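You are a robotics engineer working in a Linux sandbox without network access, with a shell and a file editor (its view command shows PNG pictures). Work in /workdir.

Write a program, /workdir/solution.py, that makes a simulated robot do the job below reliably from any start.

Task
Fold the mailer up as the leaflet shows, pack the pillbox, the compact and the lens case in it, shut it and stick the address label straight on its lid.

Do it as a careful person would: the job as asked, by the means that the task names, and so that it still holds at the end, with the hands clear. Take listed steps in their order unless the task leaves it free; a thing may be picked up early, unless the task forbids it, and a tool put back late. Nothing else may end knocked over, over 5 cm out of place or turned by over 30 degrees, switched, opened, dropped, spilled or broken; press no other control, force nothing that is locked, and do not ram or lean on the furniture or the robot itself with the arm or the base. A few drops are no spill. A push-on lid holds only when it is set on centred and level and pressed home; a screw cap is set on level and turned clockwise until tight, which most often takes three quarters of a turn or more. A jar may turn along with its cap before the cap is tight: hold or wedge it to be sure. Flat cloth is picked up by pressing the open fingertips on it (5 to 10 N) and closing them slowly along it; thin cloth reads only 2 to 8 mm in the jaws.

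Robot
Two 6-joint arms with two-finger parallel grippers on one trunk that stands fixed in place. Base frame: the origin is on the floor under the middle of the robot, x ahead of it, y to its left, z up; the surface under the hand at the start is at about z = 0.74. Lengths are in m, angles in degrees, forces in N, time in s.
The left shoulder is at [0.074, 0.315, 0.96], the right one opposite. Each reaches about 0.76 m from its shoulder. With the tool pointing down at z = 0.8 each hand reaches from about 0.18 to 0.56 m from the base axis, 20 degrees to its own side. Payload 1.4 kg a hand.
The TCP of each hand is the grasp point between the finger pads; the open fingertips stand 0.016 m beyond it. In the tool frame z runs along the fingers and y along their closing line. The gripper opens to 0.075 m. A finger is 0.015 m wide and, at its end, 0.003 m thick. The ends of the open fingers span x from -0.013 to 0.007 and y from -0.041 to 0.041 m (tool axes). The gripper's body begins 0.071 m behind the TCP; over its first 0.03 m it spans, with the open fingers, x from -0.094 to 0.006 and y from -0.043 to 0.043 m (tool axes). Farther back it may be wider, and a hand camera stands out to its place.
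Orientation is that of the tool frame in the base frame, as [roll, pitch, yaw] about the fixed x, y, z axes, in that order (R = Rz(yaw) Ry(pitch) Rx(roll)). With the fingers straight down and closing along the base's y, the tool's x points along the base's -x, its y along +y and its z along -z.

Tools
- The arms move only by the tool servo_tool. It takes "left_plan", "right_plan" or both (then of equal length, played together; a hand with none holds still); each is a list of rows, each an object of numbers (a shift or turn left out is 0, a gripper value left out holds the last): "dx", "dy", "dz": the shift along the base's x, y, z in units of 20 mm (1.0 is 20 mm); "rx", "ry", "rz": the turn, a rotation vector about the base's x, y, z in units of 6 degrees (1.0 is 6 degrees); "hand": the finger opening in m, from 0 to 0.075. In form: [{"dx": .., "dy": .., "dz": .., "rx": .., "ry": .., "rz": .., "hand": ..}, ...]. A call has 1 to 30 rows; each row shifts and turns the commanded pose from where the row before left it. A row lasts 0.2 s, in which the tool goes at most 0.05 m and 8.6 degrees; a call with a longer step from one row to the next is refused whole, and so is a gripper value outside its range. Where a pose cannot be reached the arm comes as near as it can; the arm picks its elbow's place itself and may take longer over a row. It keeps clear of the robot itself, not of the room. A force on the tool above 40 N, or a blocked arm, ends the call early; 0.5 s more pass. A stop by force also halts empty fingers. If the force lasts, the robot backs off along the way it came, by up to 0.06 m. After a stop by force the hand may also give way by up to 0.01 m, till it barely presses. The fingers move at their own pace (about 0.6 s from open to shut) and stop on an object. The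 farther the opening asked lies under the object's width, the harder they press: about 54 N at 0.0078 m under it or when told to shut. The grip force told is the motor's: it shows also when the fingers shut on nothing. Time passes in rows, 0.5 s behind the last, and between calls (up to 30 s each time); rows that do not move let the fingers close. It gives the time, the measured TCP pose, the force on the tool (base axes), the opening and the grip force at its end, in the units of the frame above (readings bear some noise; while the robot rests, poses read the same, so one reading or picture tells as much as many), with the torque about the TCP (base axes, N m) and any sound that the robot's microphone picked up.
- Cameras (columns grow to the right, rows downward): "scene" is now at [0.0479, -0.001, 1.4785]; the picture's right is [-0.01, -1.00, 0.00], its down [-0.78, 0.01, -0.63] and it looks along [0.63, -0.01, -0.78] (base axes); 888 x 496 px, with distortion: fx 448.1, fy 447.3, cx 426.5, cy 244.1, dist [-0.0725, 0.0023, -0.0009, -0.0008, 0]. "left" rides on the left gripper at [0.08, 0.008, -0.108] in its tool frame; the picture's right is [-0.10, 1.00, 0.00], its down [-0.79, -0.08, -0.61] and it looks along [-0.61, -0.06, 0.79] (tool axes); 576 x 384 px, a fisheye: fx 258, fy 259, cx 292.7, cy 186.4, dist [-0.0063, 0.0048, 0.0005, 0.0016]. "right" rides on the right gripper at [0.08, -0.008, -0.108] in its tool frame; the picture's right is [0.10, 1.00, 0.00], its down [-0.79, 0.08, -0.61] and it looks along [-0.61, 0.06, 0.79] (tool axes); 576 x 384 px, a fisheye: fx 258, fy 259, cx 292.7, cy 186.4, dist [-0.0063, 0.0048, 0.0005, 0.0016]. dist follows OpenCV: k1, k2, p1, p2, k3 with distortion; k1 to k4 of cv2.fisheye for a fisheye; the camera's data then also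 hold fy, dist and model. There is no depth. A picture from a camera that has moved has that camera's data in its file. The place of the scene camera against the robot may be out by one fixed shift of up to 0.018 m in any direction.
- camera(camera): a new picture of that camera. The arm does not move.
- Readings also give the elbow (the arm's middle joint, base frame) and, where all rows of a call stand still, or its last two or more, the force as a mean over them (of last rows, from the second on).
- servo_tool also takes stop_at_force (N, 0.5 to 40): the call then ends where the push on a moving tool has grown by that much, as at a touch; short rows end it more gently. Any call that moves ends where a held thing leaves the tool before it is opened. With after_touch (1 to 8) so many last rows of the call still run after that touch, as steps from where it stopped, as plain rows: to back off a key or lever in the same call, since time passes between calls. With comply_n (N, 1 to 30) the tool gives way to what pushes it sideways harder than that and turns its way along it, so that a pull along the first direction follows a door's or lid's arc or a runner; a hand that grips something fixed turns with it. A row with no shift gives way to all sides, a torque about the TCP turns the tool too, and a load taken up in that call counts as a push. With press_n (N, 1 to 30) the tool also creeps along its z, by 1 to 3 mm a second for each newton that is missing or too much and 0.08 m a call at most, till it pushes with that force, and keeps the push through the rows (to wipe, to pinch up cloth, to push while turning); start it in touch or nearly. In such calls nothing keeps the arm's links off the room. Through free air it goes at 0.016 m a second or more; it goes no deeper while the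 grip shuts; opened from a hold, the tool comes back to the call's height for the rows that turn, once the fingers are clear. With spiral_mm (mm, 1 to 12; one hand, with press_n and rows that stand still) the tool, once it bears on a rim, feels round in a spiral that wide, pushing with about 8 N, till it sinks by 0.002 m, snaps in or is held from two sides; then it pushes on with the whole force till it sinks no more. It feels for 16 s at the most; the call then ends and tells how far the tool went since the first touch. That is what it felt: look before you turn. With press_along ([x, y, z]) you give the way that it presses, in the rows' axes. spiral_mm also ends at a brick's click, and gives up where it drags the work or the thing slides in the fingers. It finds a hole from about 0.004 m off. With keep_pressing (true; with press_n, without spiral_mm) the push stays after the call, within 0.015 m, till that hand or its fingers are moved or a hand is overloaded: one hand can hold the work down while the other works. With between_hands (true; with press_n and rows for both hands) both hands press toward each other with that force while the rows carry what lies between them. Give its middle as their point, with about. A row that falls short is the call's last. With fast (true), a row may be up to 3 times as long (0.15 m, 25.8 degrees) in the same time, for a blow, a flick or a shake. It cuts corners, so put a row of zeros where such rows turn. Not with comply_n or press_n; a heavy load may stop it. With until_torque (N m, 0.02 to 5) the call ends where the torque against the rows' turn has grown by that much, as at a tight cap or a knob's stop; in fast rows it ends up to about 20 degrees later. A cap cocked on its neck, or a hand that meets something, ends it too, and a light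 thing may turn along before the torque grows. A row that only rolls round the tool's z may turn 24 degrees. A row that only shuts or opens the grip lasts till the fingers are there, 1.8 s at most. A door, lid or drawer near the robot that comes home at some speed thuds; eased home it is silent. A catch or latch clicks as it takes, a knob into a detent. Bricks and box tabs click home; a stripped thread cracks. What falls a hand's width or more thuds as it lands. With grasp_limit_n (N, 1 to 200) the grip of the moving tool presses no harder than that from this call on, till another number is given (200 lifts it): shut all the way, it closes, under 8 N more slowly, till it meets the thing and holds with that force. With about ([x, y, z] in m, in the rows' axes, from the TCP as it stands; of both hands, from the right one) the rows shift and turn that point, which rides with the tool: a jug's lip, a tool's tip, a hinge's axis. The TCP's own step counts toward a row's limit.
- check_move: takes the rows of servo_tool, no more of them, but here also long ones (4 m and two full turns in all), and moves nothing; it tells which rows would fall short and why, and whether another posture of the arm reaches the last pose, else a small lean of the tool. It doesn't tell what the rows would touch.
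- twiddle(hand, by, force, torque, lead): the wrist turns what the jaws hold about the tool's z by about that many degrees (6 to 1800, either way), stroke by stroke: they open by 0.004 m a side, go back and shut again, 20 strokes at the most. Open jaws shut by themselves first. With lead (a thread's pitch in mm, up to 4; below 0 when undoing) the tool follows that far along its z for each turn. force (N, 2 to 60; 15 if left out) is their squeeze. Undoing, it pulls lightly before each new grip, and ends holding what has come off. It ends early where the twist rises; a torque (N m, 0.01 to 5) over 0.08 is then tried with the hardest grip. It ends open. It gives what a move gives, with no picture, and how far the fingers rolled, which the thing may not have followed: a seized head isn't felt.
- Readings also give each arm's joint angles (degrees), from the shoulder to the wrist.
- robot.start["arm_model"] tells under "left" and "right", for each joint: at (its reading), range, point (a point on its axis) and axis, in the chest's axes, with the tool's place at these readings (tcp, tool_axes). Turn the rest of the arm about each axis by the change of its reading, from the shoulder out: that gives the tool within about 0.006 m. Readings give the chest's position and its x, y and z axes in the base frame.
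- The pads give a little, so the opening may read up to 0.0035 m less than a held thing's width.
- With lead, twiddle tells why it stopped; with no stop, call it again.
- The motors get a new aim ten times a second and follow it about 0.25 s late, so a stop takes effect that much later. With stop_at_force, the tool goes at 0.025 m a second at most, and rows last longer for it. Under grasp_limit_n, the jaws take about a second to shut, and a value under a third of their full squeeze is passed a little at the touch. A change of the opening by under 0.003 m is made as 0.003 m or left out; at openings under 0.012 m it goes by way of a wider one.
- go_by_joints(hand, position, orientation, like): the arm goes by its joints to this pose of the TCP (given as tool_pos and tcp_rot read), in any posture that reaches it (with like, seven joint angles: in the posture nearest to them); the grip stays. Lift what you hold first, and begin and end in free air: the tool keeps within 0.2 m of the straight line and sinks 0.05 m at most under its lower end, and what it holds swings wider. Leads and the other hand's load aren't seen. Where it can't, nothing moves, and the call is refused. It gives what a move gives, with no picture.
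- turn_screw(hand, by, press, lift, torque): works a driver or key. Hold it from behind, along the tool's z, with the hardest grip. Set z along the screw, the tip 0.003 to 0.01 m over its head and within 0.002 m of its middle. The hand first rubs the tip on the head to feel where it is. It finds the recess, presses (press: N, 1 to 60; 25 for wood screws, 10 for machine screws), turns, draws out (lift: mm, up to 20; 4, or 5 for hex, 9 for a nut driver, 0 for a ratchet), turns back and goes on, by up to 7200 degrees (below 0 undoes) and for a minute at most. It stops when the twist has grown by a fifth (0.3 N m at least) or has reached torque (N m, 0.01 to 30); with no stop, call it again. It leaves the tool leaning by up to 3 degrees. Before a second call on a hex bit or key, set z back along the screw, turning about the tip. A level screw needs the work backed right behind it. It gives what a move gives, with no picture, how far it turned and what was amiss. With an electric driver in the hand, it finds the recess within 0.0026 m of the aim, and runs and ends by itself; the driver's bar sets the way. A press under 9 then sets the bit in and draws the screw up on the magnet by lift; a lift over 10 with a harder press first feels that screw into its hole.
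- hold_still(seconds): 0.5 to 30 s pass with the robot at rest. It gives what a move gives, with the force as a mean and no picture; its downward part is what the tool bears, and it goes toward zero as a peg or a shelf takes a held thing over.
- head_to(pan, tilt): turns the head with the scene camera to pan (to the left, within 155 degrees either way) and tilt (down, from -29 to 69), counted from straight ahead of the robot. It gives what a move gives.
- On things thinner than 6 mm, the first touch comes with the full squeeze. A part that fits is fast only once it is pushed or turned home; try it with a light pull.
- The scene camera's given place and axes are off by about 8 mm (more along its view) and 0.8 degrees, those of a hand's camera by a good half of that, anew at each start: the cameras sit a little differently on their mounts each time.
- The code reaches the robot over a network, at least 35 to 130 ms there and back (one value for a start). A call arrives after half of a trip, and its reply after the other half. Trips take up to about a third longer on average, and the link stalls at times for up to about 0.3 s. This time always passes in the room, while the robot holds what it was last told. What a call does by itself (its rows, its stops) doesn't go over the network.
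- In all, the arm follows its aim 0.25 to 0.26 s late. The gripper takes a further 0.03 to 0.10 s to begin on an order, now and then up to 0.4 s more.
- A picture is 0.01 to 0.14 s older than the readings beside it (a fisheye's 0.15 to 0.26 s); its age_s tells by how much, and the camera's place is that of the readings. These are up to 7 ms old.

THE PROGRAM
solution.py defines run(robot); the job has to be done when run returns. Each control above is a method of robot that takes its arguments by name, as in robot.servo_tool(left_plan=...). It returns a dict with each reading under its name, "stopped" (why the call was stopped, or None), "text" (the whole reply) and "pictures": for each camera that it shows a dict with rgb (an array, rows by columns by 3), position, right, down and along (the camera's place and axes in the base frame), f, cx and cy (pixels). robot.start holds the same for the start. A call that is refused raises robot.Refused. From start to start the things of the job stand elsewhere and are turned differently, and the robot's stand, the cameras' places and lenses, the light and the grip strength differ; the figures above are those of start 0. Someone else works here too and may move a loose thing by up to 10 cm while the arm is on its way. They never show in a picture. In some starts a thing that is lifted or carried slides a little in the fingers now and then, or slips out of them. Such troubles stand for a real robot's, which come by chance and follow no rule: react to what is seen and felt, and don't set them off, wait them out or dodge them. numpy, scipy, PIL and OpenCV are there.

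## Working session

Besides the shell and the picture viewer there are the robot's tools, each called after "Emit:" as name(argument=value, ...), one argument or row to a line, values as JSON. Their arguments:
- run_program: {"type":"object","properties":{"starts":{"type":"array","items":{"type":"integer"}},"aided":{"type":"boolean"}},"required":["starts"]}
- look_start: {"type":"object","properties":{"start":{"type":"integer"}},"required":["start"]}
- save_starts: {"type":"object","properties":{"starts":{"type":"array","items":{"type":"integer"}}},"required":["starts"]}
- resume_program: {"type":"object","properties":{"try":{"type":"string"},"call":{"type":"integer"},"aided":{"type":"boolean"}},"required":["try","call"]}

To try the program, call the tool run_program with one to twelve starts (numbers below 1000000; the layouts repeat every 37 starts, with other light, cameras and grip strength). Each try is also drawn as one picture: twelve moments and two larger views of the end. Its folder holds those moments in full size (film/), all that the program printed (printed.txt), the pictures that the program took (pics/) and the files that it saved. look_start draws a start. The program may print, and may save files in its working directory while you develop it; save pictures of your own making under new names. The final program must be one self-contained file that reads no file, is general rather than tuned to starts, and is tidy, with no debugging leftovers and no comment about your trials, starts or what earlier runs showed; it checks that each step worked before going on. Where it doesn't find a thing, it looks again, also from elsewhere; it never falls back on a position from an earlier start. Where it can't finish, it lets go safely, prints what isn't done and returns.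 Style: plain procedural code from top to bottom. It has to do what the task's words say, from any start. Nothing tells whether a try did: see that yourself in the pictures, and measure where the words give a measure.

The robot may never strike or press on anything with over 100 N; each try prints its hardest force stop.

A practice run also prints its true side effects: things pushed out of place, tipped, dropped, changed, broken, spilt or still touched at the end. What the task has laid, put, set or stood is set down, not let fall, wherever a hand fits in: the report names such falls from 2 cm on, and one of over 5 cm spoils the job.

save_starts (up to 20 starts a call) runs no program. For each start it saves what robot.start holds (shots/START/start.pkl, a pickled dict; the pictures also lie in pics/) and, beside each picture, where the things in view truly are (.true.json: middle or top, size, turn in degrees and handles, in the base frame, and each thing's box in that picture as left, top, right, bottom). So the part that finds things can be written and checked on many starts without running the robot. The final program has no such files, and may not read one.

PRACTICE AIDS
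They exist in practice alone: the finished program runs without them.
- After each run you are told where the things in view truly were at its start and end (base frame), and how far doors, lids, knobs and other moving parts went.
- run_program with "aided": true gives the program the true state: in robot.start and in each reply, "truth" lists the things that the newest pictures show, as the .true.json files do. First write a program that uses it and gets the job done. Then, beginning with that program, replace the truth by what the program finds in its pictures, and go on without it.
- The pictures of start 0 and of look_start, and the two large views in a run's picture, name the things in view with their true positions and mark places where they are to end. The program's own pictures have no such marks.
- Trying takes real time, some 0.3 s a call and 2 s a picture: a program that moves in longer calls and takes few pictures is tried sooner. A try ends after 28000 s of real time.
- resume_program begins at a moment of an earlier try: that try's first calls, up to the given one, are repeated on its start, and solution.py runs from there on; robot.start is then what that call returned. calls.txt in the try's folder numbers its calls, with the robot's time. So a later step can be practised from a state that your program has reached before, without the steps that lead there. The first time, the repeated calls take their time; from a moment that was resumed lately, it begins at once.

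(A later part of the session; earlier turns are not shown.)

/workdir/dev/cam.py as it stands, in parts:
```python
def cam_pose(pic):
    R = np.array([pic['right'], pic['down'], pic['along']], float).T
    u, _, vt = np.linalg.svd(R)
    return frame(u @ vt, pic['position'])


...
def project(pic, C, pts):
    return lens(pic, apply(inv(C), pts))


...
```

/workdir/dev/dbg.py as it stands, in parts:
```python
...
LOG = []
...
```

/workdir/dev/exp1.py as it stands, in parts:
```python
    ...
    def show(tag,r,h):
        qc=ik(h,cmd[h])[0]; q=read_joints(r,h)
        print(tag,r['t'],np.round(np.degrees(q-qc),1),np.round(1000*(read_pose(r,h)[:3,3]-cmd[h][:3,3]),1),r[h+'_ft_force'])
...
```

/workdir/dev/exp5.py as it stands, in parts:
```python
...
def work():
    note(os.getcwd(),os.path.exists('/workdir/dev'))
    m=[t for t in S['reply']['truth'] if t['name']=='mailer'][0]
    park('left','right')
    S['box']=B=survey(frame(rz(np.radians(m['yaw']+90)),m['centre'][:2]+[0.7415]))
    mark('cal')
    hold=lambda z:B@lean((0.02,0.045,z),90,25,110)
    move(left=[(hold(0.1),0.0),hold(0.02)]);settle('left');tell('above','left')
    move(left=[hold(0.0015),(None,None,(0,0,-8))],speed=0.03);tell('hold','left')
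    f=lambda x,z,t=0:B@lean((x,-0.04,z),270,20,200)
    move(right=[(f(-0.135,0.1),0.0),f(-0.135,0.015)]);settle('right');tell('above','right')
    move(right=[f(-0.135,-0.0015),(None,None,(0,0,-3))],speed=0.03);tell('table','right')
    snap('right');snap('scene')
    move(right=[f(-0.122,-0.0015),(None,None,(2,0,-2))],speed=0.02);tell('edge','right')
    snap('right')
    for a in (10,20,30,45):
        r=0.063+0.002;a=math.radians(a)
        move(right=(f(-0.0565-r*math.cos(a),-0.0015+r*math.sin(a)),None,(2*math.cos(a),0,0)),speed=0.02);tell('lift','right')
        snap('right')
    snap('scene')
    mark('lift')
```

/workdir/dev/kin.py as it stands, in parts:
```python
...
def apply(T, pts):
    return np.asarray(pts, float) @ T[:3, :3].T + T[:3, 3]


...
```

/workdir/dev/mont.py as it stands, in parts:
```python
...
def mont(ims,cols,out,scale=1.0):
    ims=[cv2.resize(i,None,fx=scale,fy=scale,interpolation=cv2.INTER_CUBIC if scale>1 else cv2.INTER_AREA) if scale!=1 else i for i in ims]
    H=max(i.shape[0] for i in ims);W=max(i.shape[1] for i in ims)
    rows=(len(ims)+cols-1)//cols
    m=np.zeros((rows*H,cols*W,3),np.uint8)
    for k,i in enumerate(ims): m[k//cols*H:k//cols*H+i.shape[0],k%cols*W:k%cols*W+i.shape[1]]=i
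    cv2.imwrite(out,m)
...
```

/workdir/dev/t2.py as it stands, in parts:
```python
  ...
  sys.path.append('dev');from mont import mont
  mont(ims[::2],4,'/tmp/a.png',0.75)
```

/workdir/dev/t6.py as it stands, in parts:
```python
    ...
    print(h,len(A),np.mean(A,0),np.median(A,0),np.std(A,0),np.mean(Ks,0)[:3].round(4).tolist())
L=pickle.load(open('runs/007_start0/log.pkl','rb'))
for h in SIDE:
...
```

Emit:
run_program(
  starts=[0],
  aided=true,
)

```text
start 0: the program ran to its end; ended at 101 s after 67 calls; force stops 0; side effects: lp box is still touched; picture: runs/008_start0/film.png
truly, at the start (base frame, m): mailer middle [0.463, 0.016, 0.741], turned -89.0 degrees; pillbox middle [0.403, 0.433, 0.759], turned 62.0 degrees; mailer inside top [0.467, 0.016, 0.743], turned -89.0 degrees; compact middle [0.474, 0.395, 0.758], turned 62.0 degrees; lens case middle [0.544, 0.357, 0.758], turned 62.0 degrees; address label middle [0.436, -0.342, 0.815], turned -82.0 degrees; label feeder middle [0.474, -0.336, 0.777], turned -82.0 degrees; mailer right inner wall middle [0.466, -0.173, 0.741], turned to 0.0 degrees (shut 90.0, open 0.0); mailer right wall top middle [0.465, -0.139, 0.741], turned to 0.0 degrees (shut 90.0, open 0.0); mailer right front ear middle [0.378, -0.095, 0.741], turned to -0.0 degrees (shut 90.0, open 0.0); lost property board middle [0.478, 0.392, 0.745], turned 62.0 degrees; mailer right outer wall middle [0.465, -0.104, 0.741], turned to -0.0 degrees (shut 90.0, open 0.0)
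truly, at the end (base frame, m): mailer middle [0.463, 0.016, 0.741], turned -89.0 degrees; mailer inside top [0.467, 0.016, 0.743], turned -89.0 degrees; compact middle [0.474, 0.395, 0.758], turned 62.0 degrees; lens case middle [0.544, 0.357, 0.758], turned 62.0 degrees; address label middle [0.436, -0.342, 0.815], turned -82.0 degrees; mailer left outer wall middle [0.462, 0.136, 0.741], turned to 0.0 degrees (shut 90.0, open 0.0); mailer front wall middle [0.376, 0.014, 0.742], turned to 0.0 degrees (shut 90.0, open 0.0); mailer back wall middle [0.551, 0.017, 0.741], turned to 0.0 degrees (shut 90.0, open 0.0); mailer left back ear middle [0.548, 0.127, 0.741], turned to 0.0 degrees (shut 90.0, open 0.0); mailer right front ear middle [0.378, -0.095, 0.742], turned to -0.0 degrees (shut 90.0, open 0.0); mailer left wall top middle [0.461, 0.17, 0.742], turned to -0.0 degrees (shut 90.0, open 0.0); mailer left front ear middle [0.375, 0.124, 0.741], turned to 0.0 degrees (shut 90.0, open 0.0); mailer left inner wall middle [0.461, 0.205, 0.742], turned to -0.0 degrees (shut 90.0, open 0.0); mailer right outer wall middle [0.465, -0.104, 0.741], turned to -0.0 degrees (shut 90.0, open 0.0); mailer left lid wing middle [0.637, 0.118, 0.741], turned to 0.0 degrees (shut 90.0, open 0.0); mailer lid middle [0.638, 0.018, 0.741], turned to -0.0 degrees (shut 90.0, open 0.0)
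truly, parts that move: mailer right inner wall turns from 90 (shut) to 0 (open) degrees: 0 at the start, 0 to 0 on the way, 0 at the end; mailer right wall top turns from 90 (shut) to 0 (open) degrees: 0 at the start, 0 to 0 on the way, 0 at the end; mailer right front ear turns from 90 (shut) to 0 (open) degrees: -0 at the start, -0 to -0 on the way, -0 at the end; mailer right outer wall turns from 90 (shut) to 0 (open) degrees: -0 at the start, -0 to -0 on the way, -0 at the end; mailer left inner wall turns from 90 (shut) to 0 (open) degrees: 0 at the start, 0 to 0 on the way, -0 at the end; mailer left front ear turns from 90 (shut) to 0 (open) degrees: -0 at the start, -0 to -0 on the way, 0 at the end; mailer left wall top turns from 90 (shut) to 0 (open) degrees: 0 at the start, 0 to 0 on the way, -0 at the end; mailer left outer wall turns from 90 (shut) to 0 (open) degrees: -0 at the start, -0 to -0 on the way, 0 at the end
```

```bash
cd /workdir; cat > dev/last.sh <<'EOF'
# usage: last.sh firstpic lastpic cols scale  (montage of LOG pictures of the newest run)
cd /workdir; R=$(ls -td runs/*/ | head -1); python3 dev/show.py $R "$@"
EOF
cat > dev/show.py <<'EOF'
import sys,pickle,cv2,numpy as np
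sys.path.append('/workdir/dev');from mont import mont
L=pickle.load(open(sys.argv[1]+'/log.pkl','rb'))
idx=eval(sys.argv[2]) if len(sys.argv)>2 else range(len(L))
ims=[]
for i in idx:
    if i>=len(L): break
    e=L[i];im=e['pic']['rgb'][...,::-1]
    if e['cam']!='scene': im=im[::-1,::-1]
    else:
        for f in ['kin','cam']: exec(open(f'/workdir/dev/{f}.py').read())
        B=e['S'].get('box')
        if B is not None:
            u,v=project(e['pic'],cam_pose(e['pic']),apply(B,(0.03,0,0.04))).astype(int)
            u=int(np.clip(u,144,888-144));v=int(np.clip(v,96,496-96))
            im=cv2.resize(im[v-96:v+96,u-144:u+144],None,fx=2,fy=2,interpolation=cv2.INTER_CUBIC)
        else: im=cv2.resize(im,(576,322))
    im=im.copy();cv2.putText(im,f"{i%len(L)} {e['cam']} {e['tag']}",(3,14),0,0.55,(0,255,255),1);ims.append(im)
mont(ims,int(sys.argv[3]) if len(sys.argv)>3 else 3,'/tmp/a.png',float(sys.argv[4]) if len(sys.argv)>4 else 0.8)
EOF
R=$(ls -td runs/*/ | head -1); grep -v " cal |" $R/log.txt; sh dev/last.sh "range(12,20)" 4 0.8
```

```text
0 /workdir/runs/008_start0 True
9 left 227 0.9116465863453815 True
13 left 218 0.9646017699115044 True
16 left 253 0.9267399267399268 True
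20 left 266 0.9047619047619048 True
24 left 221 0.9484978540772532 True
28 left 189 0.9086538461538461 True
41 right 292 0.9605263157894737 True
45 right 238 0.9444444444444444 True
49 right 258 0.8958333333333334 True
54 right 301 0.9435736677115988 True
57 right 267 0.9368421052631579 True
62 right 241 0.8607142857142858 True
67 left offset [ 0.2  0.   0.4  2.2 -1.1  1.4] play [1.8 2.  0.8 0.8 1.9 0.5] eye [ 1.2  5.  -4.8] [-0.2  0.4 -0. ]
67 right offset [-0.1 -0.4  1.1  0.9 -0.7  2. ] play [1.6 1.4 0.6 0.6 1.5 0.7] eye [ 7.1 -4.5 -3.2] [ 0.4 -0.3 -0.2]
67 calibration rms 0.6569309905932017 [455.5  20.  741.5]
69 MARK cal 69.2
79 above left at [19.7 45.9 18.3] off [-0.3  0.9 -1.7] F [-1.2, 2.1, 1.7] g 0.0
80 hold left at [20.1 46.3  2.7] off [0.1 1.3 1.2] F [0.9, 1.5, 14.2] g 0.0
90 above right at [-135.7  -40.6   14.5] off [-0.7 -0.6 -0.5] F [5.3, 4.3, -4.8] g 0.0
91 table right at [-137.8  -42.8    0.6] off [-2.8 -2.8  2.1] F [1.0, 0.9, 9.2] g 0.0
91   pic 12 right  |  ([0.463, 0.016, 0.741], 1.0, 0)
91   pic 13 scene  |  ([0.463, 0.016, 0.741], 1.0, 0)
93 edge right at [-136.1  -44.4    0.7] off [-14.1  -4.4   2.2] F [-10.4, -6.4, 8.9] g 0.0
93   pic 14 right  |  ([0.463, 0.016, 0.741], 1.0, 0)
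95 lift right at [-117.5  -38.3   14.3] off [3.  1.7 4.5] F [-0.4, -0.1, -3.7] g 0.0
95   pic 15 right  |  ([0.463, 0.016, 0.741], 1.0, 0)
96 lift right at [-111.9  -32.1   25.5] off [5.7 7.9 4.8] F [-1.4, 0.1, -5.4] g 0.0
96   pic 16 right  |  ([0.463, 0.016, 0.741], 1.0, 0)
98 lift right at [-107.6  -32.7   35.1] off [5.2 7.3 4.1] F [-1.0, 0.4, -6.0] g 0.0
98   pic 17 right  |  ([0.463, 0.016, 0.741], 1.0, 0)
100 lift right at [-98.2 -35.5  47.3] off [4.2 4.5 2.9] F [0.0, 0.2, -6.3] g 0.0
100   pic 18 right  |  ([0.463, 0.016, 0.741], 1.0, 0)
100   pic 19 scene  |  ([0.463, 0.016, 0.741], 1.0, 0)
101 MARK lift 101.2
```

View /tmp/a.png

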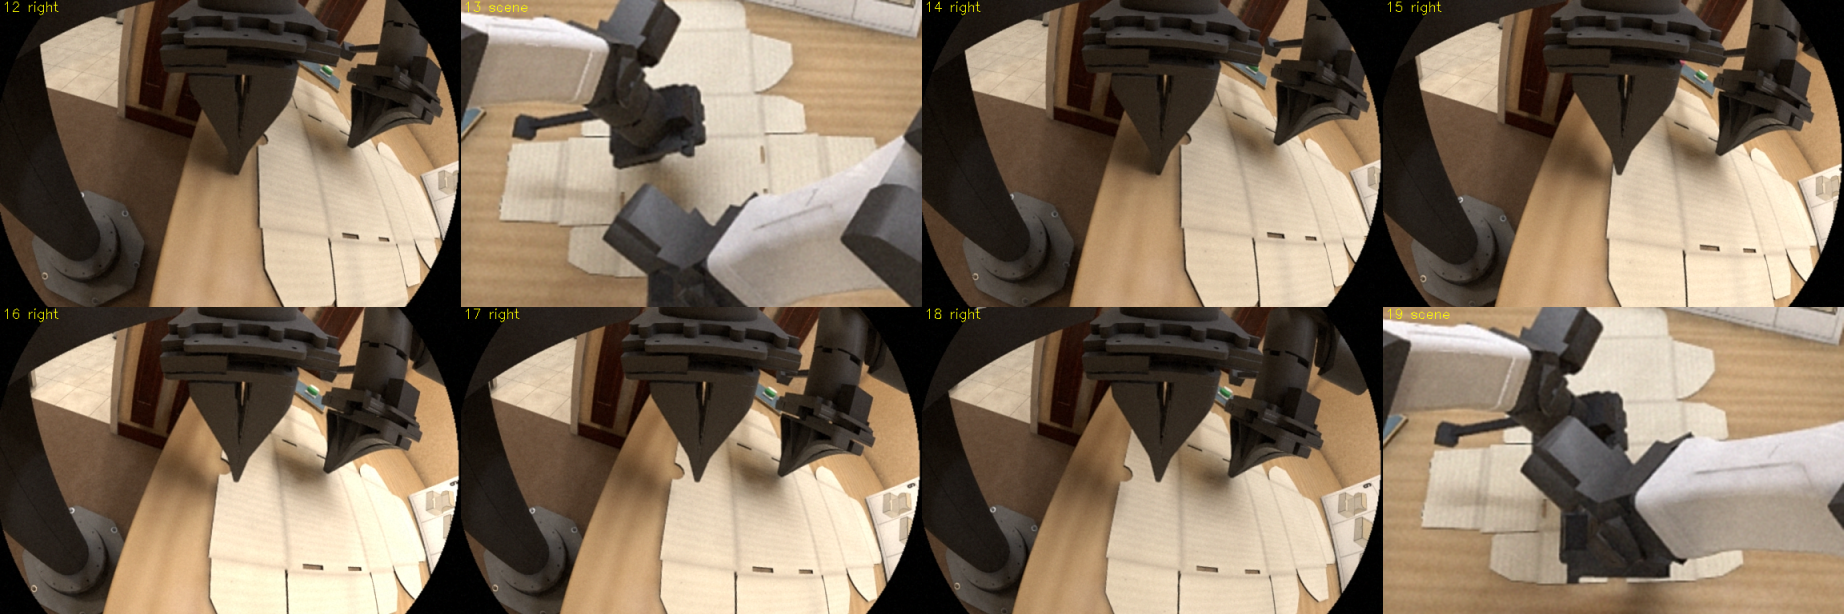

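```bash
cd /workdir; ls; ls dev runs; cat dev/b.sh; cat dev/kin.py dev/cam.py dev/model.py
```

```text
__pycache__
dev
pics
runs
shots
solution.py
start0
dev:
b.sh
cam.py
dbg.py
exp1.py
exp2.py
exp3.py
exp4.py
exp5.py
fake.py
flat.py
kin.py
last.sh
model.py
mont.py
motion.py
motion0.py
show.py
t1.py
t2.py
t3.py
t4.py
t5.py
t6.py
tips.py

runs:
003_start0
004_start0
005_start0
006_start0
006_start11
006_start3
007_start0
007_start13
008_start0
cd /workdir; cat dev/kin.py dev/cam.py dev/model.py dev/tips.py dev/motion.py dev/flat.py dev/dbg.py "$@" > solution.py; python3 -m py_compile solution.py
import math
import numpy as np
import cv2
from scipy.spatial.transform import Rotation as Rot

TABLE = 0.74
SIDE = {'left': 1.0, 'right': -1.0}
Q_LOW = np.radians([-148, -88, 2, -88, -88, -118])
Q_HIGH = np.radians([148, 118, 175, 88, 88, 118])


def rx(a):
    c, s = math.cos(a), math.sin(a)
    return np.array([[1, 0, 0], [0, c, -s], [0, s, c]])


def ry(a):
    c, s = math.cos(a), math.sin(a)
    return np.array([[c, 0, s], [0, 1, 0], [-s, 0, c]])


def rz(a):
    c, s = math.cos(a), math.sin(a)
    return np.array([[c, -s, 0], [s, c, 0], [0, 0, 1]])


def frame(R=None, p=(0, 0, 0)):
    T = np.eye(4)
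    if R is not None:
        T[:3, :3] = R
    T[:3, 3] = p
    return T


def inv(T):
    return frame(T[:3, :3].T, -T[:3, :3].T @ T[:3, 3])


def apply(T, pts):
    return np.asarray(pts, float) @ T[:3, :3].T + T[:3, 3]


def rotvec(R):
    return cv2.Rodrigues(np.ascontiguousarray(R))[0].ravel()


def rotmat(v):
    return cv2.Rodrigues(np.asarray(v, float).reshape(3, 1))[0]


def unit(v):
    v = np.asarray(v, float)
    return v / np.linalg.norm(v)


def links(hand, q):
    """Frames of the six joints and of the TCP."""
    out = []
    T = frame(None, (0.06, 0.3 * SIDE[hand], 0.96))
    steps = ((rz, (0, 0, 0)), (ry, (0.02, 0, 0)), (ry, (0, 0, 0.264)), (ry, (-0.06, 0, 0.245)),
             (rx, (0, 0, 0.074)), (rz, (0, 0, 0)))
    for (turn, shift), a in zip(steps, q):
        T = T @ frame(turn(a), shift)
        out.append(T)
    out.append(T @ frame(None, (0.044, 0, 0.1663)))
    return out


def fk(hand, q):
    return links(hand, q)[-1]


def ik(hand, T):
    """Joint angles for a TCP pose, and the margin (rad) to the nearest limit; below 0 if out of reach."""
    R = T[:3, :3]
    w = T[:3, 3] - R @ (0.044, 0, 0.1663) - (0.06, 0.3 * SIDE[hand], 0.96)
    q1 = math.atan2(w[1], w[0])
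    M = rz(-q1) @ R
    q5 = math.asin(max(-1.0, min(1.0, -M[1, 2])))
    pitch = math.atan2(M[0, 2], M[2, 2])
    if pitch < -0.5:
        pitch += 2 * math.pi
    q6 = math.atan2(M[1, 0], M[1, 1])
    r = math.hypot(w[0], w[1]) - 0.02 - 0.074 * math.sin(pitch)
    z = w[2] - 0.074 * math.cos(pitch)
    a, b, bend = 0.264, math.hypot(0.06, 0.245), math.atan2(0.06, 0.245)
    c = (r * r + z * z - a * a - b * b) / (2 * a * b)
    e = math.acos(max(-1.0, min(1.0, c)))
    q2 = math.atan2(r, z) - math.atan2(b * math.sin(e), a + b * math.cos(e))
    q3 = e + bend
    q = np.array([q1, q2, q3, pitch - q2 - q3, q5, q6])
    margin = min(np.min(q - Q_LOW), np.min(Q_HIGH - q), e - 0.2 if c < 1 else -0.2 - 3 * (c - 1))
    return q, margin


def read_pose(reply, hand):
    R = Rot.from_euler('xyz', reply[hand + '_tcp_rot'], degrees=True).as_matrix()
    return frame(R, reply[hand + '_tool_pos'])


def read_joints(reply, hand):
    a = reply[hand + '_joint angles']
    s = -SIDE[hand]
    return np.radians([s * a[0], a[1], a[3], a[4], s * (a[5] - 90), s * a[6]])


def blend(A, B, s):
    R = rotmat(rotvec(B[:3, :3] @ A[:3, :3].T) * s) @ A[:3, :3]
    return frame(R, A[:3, 3] + s * (B[:3, 3] - A[:3, 3]))


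def row_between(A, B):
    d = (B[:3, 3] - A[:3, 3]) / 0.02
    w = np.degrees(rotvec(B[:3, :3] @ A[:3, :3].T)) / 6
    return dict(zip(('dx', 'dy', 'dz', 'rx', 'ry', 'rz'), map(float, np.r_[d, w])))


def tool(p, z, x):
    """TCP pose with its z along z and its x as near to x as can be."""
    z = unit(z)
    x = unit(np.asarray(x, float) - z * np.dot(x, z))
    return frame(np.c_[x, np.cross(z, x), z], p)


def cam_pose(pic):
    R = np.array([pic['right'], pic['down'], pic['along']], float).T
    u, _, vt = np.linalg.svd(R)
    return frame(u @ vt, pic['position'])


def lens(pic, P):
    """Pixels of points that are given in the camera's axes."""
    P = np.asarray(P, float)
    k = pic['dist']
    if pic['model'] == 'fisheye':
        r = np.hypot(P[..., 0], P[..., 1]) + 1e-9
        t = np.arctan2(r, P[..., 2])
        t2 = t * t
        d = t * (1 + t2 * (k[0] + t2 * (k[1] + t2 * (k[2] + t2 * k[3])))) / r
        x, y = P[..., 0] * d, P[..., 1] * d
    else:
        z = np.maximum(P[..., 2], 1e-3)
        a, b = P[..., 0] / z, P[..., 1] / z
        r2 = np.minimum(a * a + b * b, 3.0)
        d = 1 + r2 * (k[0] + r2 * (k[1] + r2 * k[4]))
        x = a * d + 2 * k[2] * a * b + k[3] * (r2 + 2 * a * a)
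        y = b * d + k[2] * (r2 + 2 * b * b) + 2 * k[3] * a * b
    return np.stack([pic['f'] * x + pic['cx'], pic['fy'] * y + pic['cy']], -1)


def project(pic, C, pts):
    return lens(pic, apply(inv(C), pts))


def rays(pic, uv):
    """Unit directions, in the camera's axes, of pixels."""
    K = np.array([[pic['f'], 0, pic['cx']], [0, pic['fy'], pic['cy']], [0, 0, 1]])
    uv = np.asarray(uv, float).reshape(-1, 1, 2)
    D = np.asarray(pic['dist'], float)
    if pic['model'] == 'fisheye':
        xy = cv2.fisheye.undistortPoints(uv, K, D)
    else:
        xy = cv2.undistortPoints(uv, K, D)
    d = np.c_[xy.reshape(-1, 2), np.ones(len(xy))]
    return d / np.linalg.norm(d, axis=1, keepdims=True)


def on_plane(pic, C, uv, z):
    d = rays(pic, uv) @ C[:3, :3].T
    return C[:3, 3] + d * ((z - C[2, 3]) / d[:, 2:])


def sample(img, uv):
    uv = np.asarray(uv, np.float32)
    return cv2.remap(img, uv[..., 0], uv[..., 1], cv2.INTER_LINEAR, borderMode=cv2.BORDER_CONSTANT)


# The mailer's own axes: origin in the middle of its floor, x toward the lid, y to the left, z up.
CARD = 0.003


def mirrored(half):
    return half + [(x, -y) for x, y in half[::-1] if y]


def make_panels():
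    """Name -> (parent, point on the crease, direction from the crease into the panel, outline)."""
    notch = [(-0.1195 + 0.011 * math.sin(a), 0.011 * math.cos(a)) for a in np.radians([0, 30, 60, 90])]
    notch[-1] = (notch[-1][0], 0)
    corner = [(0.268 + 0.02 * math.sin(a), 0.054 + 0.02 * math.cos(a)) for a in np.radians([0, 30, 60, 90])]
    P = {'floor': (None, (0, 0), (1, 0), mirrored([(-0.0565, 0.088), (0.0565, 0.088)])),
         'front': ('floor', (-0.0565, 0), (-1, 0), mirrored([(-0.0565, 0.085), (-0.1195, 0.085)] + notch)),
         'back': ('floor', (0.0565, 0), (1, 0), mirrored([(0.0565, 0.085), (0.1195, 0.085)])),
         'lid': ('back', (0.1195, 0), (1, 0), mirrored([(0.1195, 0.077), (0.229, 0.077)])),
         'tuck': ('lid', (0.229, 0), (1, 0), mirrored([(0.229, 0.074)] + corner))}
    ear = [(0.060, 0.085), (0.060, 0.136), (0.063, 0.140), (0.1035, 0.140), (0.116, 0.113), (0.1175, 0.085)]
    wing = [(0.122, 0.077), (0.128, 0.097), (0.143, 0.1145), (0.171, 0.133), (0.205, 0.133), (0.223, 0.077)]
    for name, s in SIDE.items():
        def put(part, parent, y, outline):
            P[name + ' ' + part] = (parent, (0, s * y), (0, s), [(a, s * b) for a, b in outline])
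        put('front ear', 'front', 0.085, [(-x, y) for x, y in ear])
        put('back ear', 'back', 0.085, ear)
        put('wing', 'lid', 0.077, wing)
        put('outer', 'floor', 0.088, [(-0.058, 0.088), (-0.058, 0.1513), (0.058, 0.1513), (0.058, 0.088)])
        put('top', name + ' outer', 0.1513, [(-0.054, 0.1513), (-0.054, 0.158), (0.054, 0.158), (0.054, 0.1513)])
        put('inner', name + ' top', 0.158, [(-0.054, 0.158), (-0.052, 0.2215), (0.052, 0.2215), (0.054, 0.158)])
    return P


PANELS = make_panels()


def panel_frames(angles):
    """For each panel, the map from the flat blank to the folded one; angles in degrees."""
    F = {}
    for name, (parent, point, out, _) in PANELS.items():
        if parent is None:
            F[name] = np.eye(4)
            continue
        R = rotmat(np.array([out[1], -out[0], 0.0]) * math.radians(angles.get(name, 0.0)))
        p = np.array([point[0], point[1], 0.0])
        F[name] = F[parent] @ frame(R, p - R @ p)
    return F


def inside(outline, xy):
    """Which of the points lie in the polygon."""
    a = np.asarray(outline)
    b = np.roll(a, -1, 0)
    x, y = xy[..., 0, None], xy[..., 1, None]
    cross = (a[:, 1] > y) != (b[:, 1] > y)
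    at = a[:, 0] + (y - a[:, 1]) * (b[:, 0] - a[:, 0]) / (b[:, 1] - a[:, 1] + 1e-12)
    return (cross & (x < at)).sum(-1) % 2 == 1


def make_rim(step=0.004):
    """Points along the blank's cut edges: panel, place and outward normal."""
    names, pts, normals = [], [], []
    for name, (_, _, _, outline) in PANELS.items():
        a = np.array(outline)
        for p, q in zip(a, np.roll(a, -1, 0)):
            n = max(1, int(round(np.linalg.norm(q - p) / step)))
            out = unit([q[1] - p[1], p[0] - q[0]])
            if inside(a, (p + q) / 2 + out * 0.0005):
                out = -out
            for t in (np.arange(n) + 0.5) / n:
                x = p + t * (q - p)
                if not any(inside(v[3], x + out * 0.0005) for v in PANELS.values()):
                    names.append(name), pts.append([*x, 0]), normals.append([*out, 0])
    return np.array(names), np.array(pts), np.array(normals)


RIM_PANEL, RIM, RIM_OUT = make_rim()
```

```bash
cd /workdir; cat dev/tips.py dev/motion.py dev/flat.py dev/dbg.py dev/exp5.py; cat dev/last.sh
```

```text
def find_tips(pic):
    """Pixels of the two open fingertips in a hand picture, or None."""
    grey = cv2.GaussianBlur(pic['rgb'].astype(np.float32).mean(2), (0, 0), 0.6)
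    found = []
    for x0, x1 in ((185, 275), (315, 405)):
        part = cv2.resize(grey[120:225, x0:x1], None, fx=4, fy=4, interpolation=cv2.INTER_CUBIC)
        dark, light = np.percentile(part[-60:], 10), np.percentile(part, 70)
        _, label = cv2.connectedComponents((part < dark + 0.35 * (light - dark)).astype(np.uint8))
        finger = label == np.bincount(label[-1], minlength=2)[1:].argmax() + 1
        ys, xs = np.nonzero(finger)
        if len(ys) < 4000 or ys.min() < 24:
            return None
        y, x = ys.min(), int(xs[ys <= ys.min() + 3].mean())
        a, b = max(x - 40, 0), x + 40
        light = np.median(part[y - 20:y - 8, a:b])
        dark = np.percentile(part[y + 20:y + 50, a:b], 8)
        ys, xs = np.nonzero(part[y - 12:y + 40, a:b] < (light + dark) / 2)
        if light < 1.6 * dark or not len(ys):
            return None
        top = ys.min()
        if not 20 < np.ptp(xs[(ys > top + 14) & (ys <= top + 24)]) < 46:
            return None
        u = xs[ys <= top + 16].mean() + a
        found.append(((u + 0.5) / 4 - 0.5 + x0, (top + y - 12) / 4 - 0.5 + 120))
    return np.array(found)


# The joints are springs behind dry friction: how stiff they are, and how far they trail their aim
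# when they go down and when they go up.
STIFF = np.array([80.0, 80.0, 80.0, 10.0, 10.0, 10.0])
TRAIL = np.radians([[-0.38, -2.1, -1.1, -1.35, -0.95, -0.72], [0.38, 1.5, 0.75, 1.1, 0.9, 0.72]])
PLAY = np.radians([0.25, 0.05, 0.0, 0.1, 0.2, 0.08])
TIP = 0.016
NO_PUSH = np.zeros(3)

S = {}


class Failed(Exception):
    """A step could not be done."""


def begin(robot):
    S.clear()
    S.update(robot=robot, reply=robot.start)
    for hand in SIDE:
        pose = read_pose(robot.start, hand)
        S[hand] = dict(aim=pose, want=ik(hand, pose)[0], way=np.zeros(6), push=NO_PUSH, trail=TRAIL.copy(),
                       grip=robot.start[hand + '_gripper_width'], offset=np.zeros(6), play=PLAY.copy(),
                       eye=inv(pose) @ cam_pose(robot.start['pictures'][hand]))


def jacobian(hand, q):
    L = links(hand, q)
    axes = [T[:3, a] for T, a in zip(L, (2, 1, 1, 1, 0, 2))]
    return np.array([np.r_[np.cross(a, L[-1][:3, 3] - T[:3, 3]), a] for a, T in zip(axes, L)]).T


def motor_angles(hand):
    return ik(hand, read_pose(S['reply'], hand))[0]


def joints(hand):
    """The true joint angles, as far as they are known."""
    H = S[hand]
    return motor_angles(hand) + H['offset'] - H['play'] * H['way']


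def to_tip(T):
    return T @ frame(None, (0, 0, TIP))


def tip_ik(hand, T):
    return ik(hand, T @ frame(None, (0, 0, -TIP)))


def where(hand):
    """Pose of the point between the fingertips."""
    return to_tip(fk(hand, joints(hand)))


def wanted(hand):
    return to_tip(fk(hand, S[hand]['want']))


def send(rows, **options):
    """rows: hand -> list of (joint angles, opening, push). The aim leads by the friction and the push."""
    aims = {}
    for hand, path in rows.items():
        H = S[hand]
        aims[hand] = [(H['aim'], H['grip'])]
        for q, grip, push in path:
            H['way'] = np.clip(H['way'] + (q - H['want']) / np.radians(0.06), -1, 1)
            lead = H['trail'].mean(0) + H['way'] * (np.diff(H['trail'], axis=0)[0] / 2 + H['play'])
            lead = lead + jacobian(hand, q)[:3].T @ push / STIFF - H['offset']
            H['aim'] = fk(hand, np.clip(q + lead, Q_LOW + 0.005, Q_HIGH - 0.005))
            H['want'], H['grip'], H['push'] = q, grip, push
            aims[hand].append((H['aim'], grip))
    plans = {hand + '_plan': [] for hand in rows}
    for k in range(len(path)):
        steps = {hand: row_between(a[k][0], a[k + 1][0]) for hand, a in aims.items()}
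        size = np.array([list(row.values()) for row in steps.values()])
        parts = int(max(np.linalg.norm(size[:, :3], axis=1).max() / 2.4, np.linalg.norm(size[:, 3:], axis=1).max() / 1.38)) + 1
        for hand, row in steps.items():
            plans[hand + '_plan'] += [dict({n: v / parts for n, v in row.items()}, hand=float(aims[hand][k + 1][1]))] * parts
    for k in range(0, len(plans[hand + '_plan']), 30):
        S['reply'] = S['robot'].servo_tool(**{n: p[k:k + 30] for n, p in plans.items()}, **options)
        if S['reply']['stopped']:
            note('STOPPED', S['reply']['stopped'])
            for hand in rows:
                S[hand].update(aim=read_pose(S['reply'], hand), way=np.zeros(6), push=NO_PUSH)
                S[hand]['want'] = joints(hand)
            return False
    return True


def move(speed=0.12, rest=1, options=None, **paths):
    """Lead the fingertips through their paths together. A path is a pose or a list of poses, each alone or
    as (pose, opening, push), where None keeps what was; paths of several poses keep step with each other."""
    count = max(len(p) if isinstance(p, list) else 1 for p in paths.values())
    keys = {}
    for hand, path in paths.items():
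        H = S[hand]
        keys[hand] = [(wanted(hand), H['grip'], H['push'])]
        for key in path if isinstance(path, list) else [path]:
            key = (key + (None,) * 2)[:3] if isinstance(key, tuple) else (key, None, None)
            keys[hand].append(tuple(old if new is None else new for old, new in zip(keys[hand][-1], key)))
        keys[hand] += [keys[hand][-1]] * (count + 1 - len(keys[hand]))
    rows = {hand: [] for hand in paths}
    for k in range(count):
        n = 1
        for key in keys.values():
            A, B = key[k][0], key[k + 1][0]
            way = max(np.linalg.norm(B[:3, 3] - A[:3, 3]), 0.2 * np.linalg.norm(rotvec(B[:3, :3] @ A[:3, :3].T)))
            n = max(n, math.ceil(way / (0.2 * speed) - 0.01))
        for hand, key in keys.items():
            (A, g0, f0), (B, g1, f1) = key[k], key[k + 1]
            for i in range(1, n + 1):
                q, margin = tip_ik(hand, blend(A, B, i / n))
                if margin < 0:
                    raise Failed('a place is out of the %s hand\'s reach' % hand + str(np.degrees(q)) + str(B[:3, 3] * 1000))
                rows[hand].append((q, g1, np.asarray(f0) + (np.asarray(f1) - f0) * i / n))
    for path in rows.values():
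        path += [path[-1]] * rest
    return send(rows, **(options or {}))


def settle(*hands, within=0.001, tries=4):
    """In free air: learn the friction from what is missing, and close the gap."""
    for _ in range(tries):
        rows = {}
        for hand in hands:
            H = S[hand]
            gap = H['want'] - joints(hand)
            miss = jacobian(hand, H['want']) @ gap
            if np.linalg.norm(miss[:3]) < within and np.linalg.norm(miss[3:]) < 10 * within:
                continue
            for j in np.nonzero(np.abs(gap) > np.radians(0.05))[0]:
                if abs(H['way'][j]) > 0.9:
                    k = int(H['way'][j] > 0)
                    H['trail'][k, j] = np.clip(H['trail'][k, j] + 0.75 * gap[j], TRAIL[k, j] - 0.03, TRAIL[k, j] + 0.03)
                if gap[j] * H['way'][j] > 0 or abs(gap[j]) > np.radians(0.15):
                    H['way'][j] = np.sign(gap[j])
            rows[hand] = [(H['want'], H['grip'], H['push'])] * 2
        if not rows:
            return
        send(rows)


OPEN_RIM = np.array([not any(inside(v[3], (p + n * 0.006)[:2]) for v in PANELS.values()) for p, n in zip(RIM, RIM_OUT)])


def nudge(x):
    return frame(rotmat(x[3:6]), x[:3])


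def fit_blank(pic, X, reaches=(24, 18, 14, 10, 8, 6, 4, 3)):
    """Refine X, the flat blank's pose in the camera's axes, on its outline. Also gives the number of points that fit."""
    pts, out = RIM[OPEN_RIM] + (0, 0, CARD / 2), RIM_OUT[OPEN_RIM]
    rgb = cv2.GaussianBlur(pic['rgb'].astype(np.float32), (0, 0), 0.7)
    blue = np.log(rgb[..., 2] + 8)
    for reach in reaches:
        P = apply(X, pts)
        uv = lens(pic, P)
        along = lens(pic, apply(X, pts + np.cross(out, (0, 0, 0.001)))) - uv
        across = np.c_[along[:, 1], -along[:, 0]] / (np.linalg.norm(along, axis=1, keepdims=True) + 1e-9)
        across *= np.sign((across * (lens(pic, apply(X, pts + out * 0.001)) - uv)).sum(1))[:, None]
        s = np.arange(-reach - 2, reach + 2.01, 0.5)
        line = uv[:, None] + across[:, None] * s[None, :, None]
        level, red = sample(blue, line), sample(rgb[..., 0], line)
        drop = level[:, :-4] - level[:, 4:]
        drop[np.minimum(red[:, 4:], red[:, :-4]) < 0.42 * np.percentile(red[:, 0], 70)] = 0
        k = np.clip(drop.argmax(1), 1, drop.shape[1] - 2)
        a, b, c = (drop[np.arange(len(k)), k + d] for d in (-1, 0, 1))
        target = uv + across * (s[2:-2][k] + 0.5 * np.clip((a - c) / (2 * (a - 2 * b + c) - 1e-9), -1, 1))[:, None]
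        seen = (b > 0.1) & (a > 0) & (c > 0) & (P[:, 2] > 0.02)
        scale = max(0.5, reach / 6)
        for _ in range(4):
            P = apply(X, pts)
            uv = lens(pic, P)
            miss = ((target - uv) * across).sum(1)
            J = np.stack([((lens(pic, apply(nudge(e), P)) - uv) * across).sum(1) for e in np.eye(6) * 1e-4], 1) / 1e-4
            w = seen / (scale ** 2 + miss ** 2)
            info = J.T @ (J * w[:, None])
            X = nudge(np.linalg.solve(info + np.diag([1e4] * 3 + [400] * 3), J.T @ (w * miss))) @ X
    good = seen & (np.abs(miss) < 1.2)
    return X, int(good.sum()), good.sum() / max(seen.sum(), 1), info


def calibrate(views, tips, box):
    """Joint offsets, joint play and camera mounts from views of the flat blank. Gives the blank's pose."""
    from scipy.optimize import least_squares
    ends = np.array([(0.0055, -0.0396, TIP), (0.0055, 0.0396, TIP)])

    def unpack(p):
        parts = {hand: p[3 + 18 * i:21 + 18 * i] for i, hand in enumerate(SIDE)}
        return box @ frame(rz(p[2]), (p[0], p[1], 0)), parts

    def misses(p):
        B, parts = unpack(p)
        out = [p[:3] / (0.02, 0.02, 0.05)]
        for hand, x in parts.items():
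            eye = S[hand]['eye'] @ nudge(x[12:])
            out += [x[:6] / 0.025, (x[6:12] - PLAY) / 0.002, x[12:] / ([0.005] * 3 + [0.008] * 3)]
            if hand in tips:
                out.append((project(tips[hand][0], eye, ends) - tips[hand][1]).ravel() / 0.4)
            for view in views:
                if view['hand'] == hand:
                    T = to_tip(fk(hand, view['q'] + x[:6] - x[6:12] * view['way']))
                    D = inv(T) @ to_tip(B @ inv(view['X']) @ inv(eye))
                    out += [D[:3, 3] / 0.0008, rotvec(D[:3, :3]) / 0.005]
        return np.concatenate(out)

    fit = least_squares(misses, np.zeros(39), loss='soft_l1', f_scale=2.0, x_scale=0.01, max_nfev=25)
    B, parts = unpack(fit.x)
    for hand, x in parts.items():
        H = S[hand]
        H['want'] = H['want'] + x[:6] - H['offset']
        H.update(offset=x[:6], play=x[6:12], eye=H['eye'] @ nudge(x[12:]))
        note(hand, 'offset', np.degrees(x[:6]), 'play', np.degrees(x[6:12]) * 10, 'eye', x[12:15] * 1000, np.degrees(x[15:]))
    note('calibration rms', np.sqrt(np.mean(fit.fun ** 2)), B[:3, 3] * 1000)
    return B


import pickle, time, os
LOG = []
np.set_printoptions(precision=1, suppress=True, linewidth=200)
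def note(*a):
    with open('log.txt', 'a') as f:
        print('%.0f' % S['reply'].get('t', 0), *a, file=f)
def state():
    return {k: (dict(v) if k in SIDE else v) for k, v in S.items() if k not in ('robot', 'reply')}
def snap(c, tag=''):
    p = S['robot'].camera(camera=c)
    LOG.append(dict(cam=c, tag=tag, pic=p['pictures'][c], r={k: v for k, v in S['reply'].items() if k not in ('pictures', 'text')},
                    S=pickle.loads(pickle.dumps(state())), truth=p.get('truth')))
    if p.get('truth'):
        note('  pic', len(LOG) - 1, c, tag, '|', ' '.join('%s=%.0f' % (''.join(w[0] for w in t['name'].split()[1:]), t['now']) for t in p['truth'] if abs(t.get('now', 0)) > 0.7),
             *[(t['centre'], t['yaw'] + 90, t['tilt']) for t in p['truth'] if t['name'] == 'mailer'])
    return p['pictures'][c]
def dump():
    pickle.dump(LOG, open('log.pkl', 'wb'))
def tell(tag, *hands):
    for h in hands:
        B = inv(S['box'])
        note(tag, h, 'at', (B @ where(h))[:3, 3] * 1000, 'off', B[:3, :3] @ (where(h)[:3, 3] - wanted(h)[:3, 3]) * 1000, 'F', S['reply'][h + '_ft_force'], 'g', S['reply'][h + '_gripper_width'])
def mark(name):
    """Checkpoint for resume_program."""
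    S['reply'] = S['robot'].hold_still(seconds=0.5)
    pickle.dump(state(), open('state_%s.pkl' % name, 'wb'))
    note('MARK', name, S['reply']['t'])
def run(robot):
    begin(robot)
    try: work()
    except Failed as e: note('FAILED',e)
    dump()
def lean(p,heading,tilt=0,toward=None):
    """heading: where the camera side points (deg); tilt: how far the wrist leans toward `toward` (deg)."""
    a=math.radians(heading); t=math.radians(heading if toward is None else toward)
    R=rotmat(np.array([-math.sin(t),math.cos(t),0])*math.radians(tilt))@tool((0,0,0),(0,0,-1),(math.cos(a),math.sin(a),0))[:3,:3]
    return frame(R,p)
def park(*hands):
    move(**{h:lean((0.27,0.4*SIDE[h],0.93),180) for h in hands})
def survey(B):
    views=[];tips={}
    for h,s in SIDE.items():
        move(**{h:B@lean((-0.04,0.08*s,0.15),180-30*s)})
        for p,head,tilt,tow in [((-0.0,0.03,0.08),150,10,150),((-0.03,0.02,0.07),80,25,140),((0.02,0.0,0.07),130,35,130),((-0.06,-0.03,0.07),220,15,150),((0.03,0.07,0.07),180,25,90),((-0.07,0.03,0.08),130,10,240)]:
            move(**{h:B@lean((p[0],p[1]*s,p[2]),head*s,tilt,tow*s)},rest=2)
            settle(h,within=0.002,tries=1)
            pic=snap(h,'cal')
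            X,n,part,info=fit_blank(pic,inv(fk(h,joints(h))@S[h]['eye'])@B)
            t=find_tips(pic)
            note(h,n,part,t is not None)
            if t is not None: tips.setdefault(h,[]).append(t)
            if n>120 and part>0.7: views.append(dict(hand=h,q=motor_angles(h),way=S[h]['way'].copy(),X=X))
        tips[h]=(pic,np.median(tips[h],0))
        move(**{h:B@lean((-0.04,0.08*s,0.15),180-30*s)})
        park(h)
    return calibrate(views,tips,B)
def work():
    note(os.getcwd(),os.path.exists('/workdir/dev'))
    m=[t for t in S['reply']['truth'] if t['name']=='mailer'][0]
    park('left','right')
    S['box']=B=survey(frame(rz(np.radians(m['yaw']+90)),m['centre'][:2]+[0.7415]))
    mark('cal')
    hold=lambda z:B@lean((0.02,0.045,z),90,25,110)
    move(left=[(hold(0.1),0.0),hold(0.02)]);settle('left');tell('above','left')
    move(left=[hold(0.0015),(None,None,(0,0,-8))],speed=0.03);tell('hold','left')
    f=lambda x,z,t=0:B@lean((x,-0.04,z),270,20,200)
    move(right=[(f(-0.135,0.1),0.0),f(-0.135,0.015)]);settle('right');tell('above','right')
    move(right=[f(-0.135,-0.0015),(None,None,(0,0,-3))],speed=0.03);tell('table','right')
    snap('right');snap('scene')
    move(right=[f(-0.122,-0.0015),(None,None,(2,0,-2))],speed=0.02);tell('edge','right')
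    snap('right')
    for a in (10,20,30,45):
        r=0.063+0.002;a=math.radians(a)
        move(right=(f(-0.0565-r*math.cos(a),-0.0015+r*math.sin(a)),None,(2*math.cos(a),0,0)),speed=0.02);tell('lift','right')
        snap('right')
    snap('scene')
    mark('lift')
# usage: last.sh firstpic lastpic cols scale  (montage of LOG pictures of the newest run)
cd /workdir; R=$(ls -td runs/*/ | head -1); python3 dev/show.py $R "$@"
```

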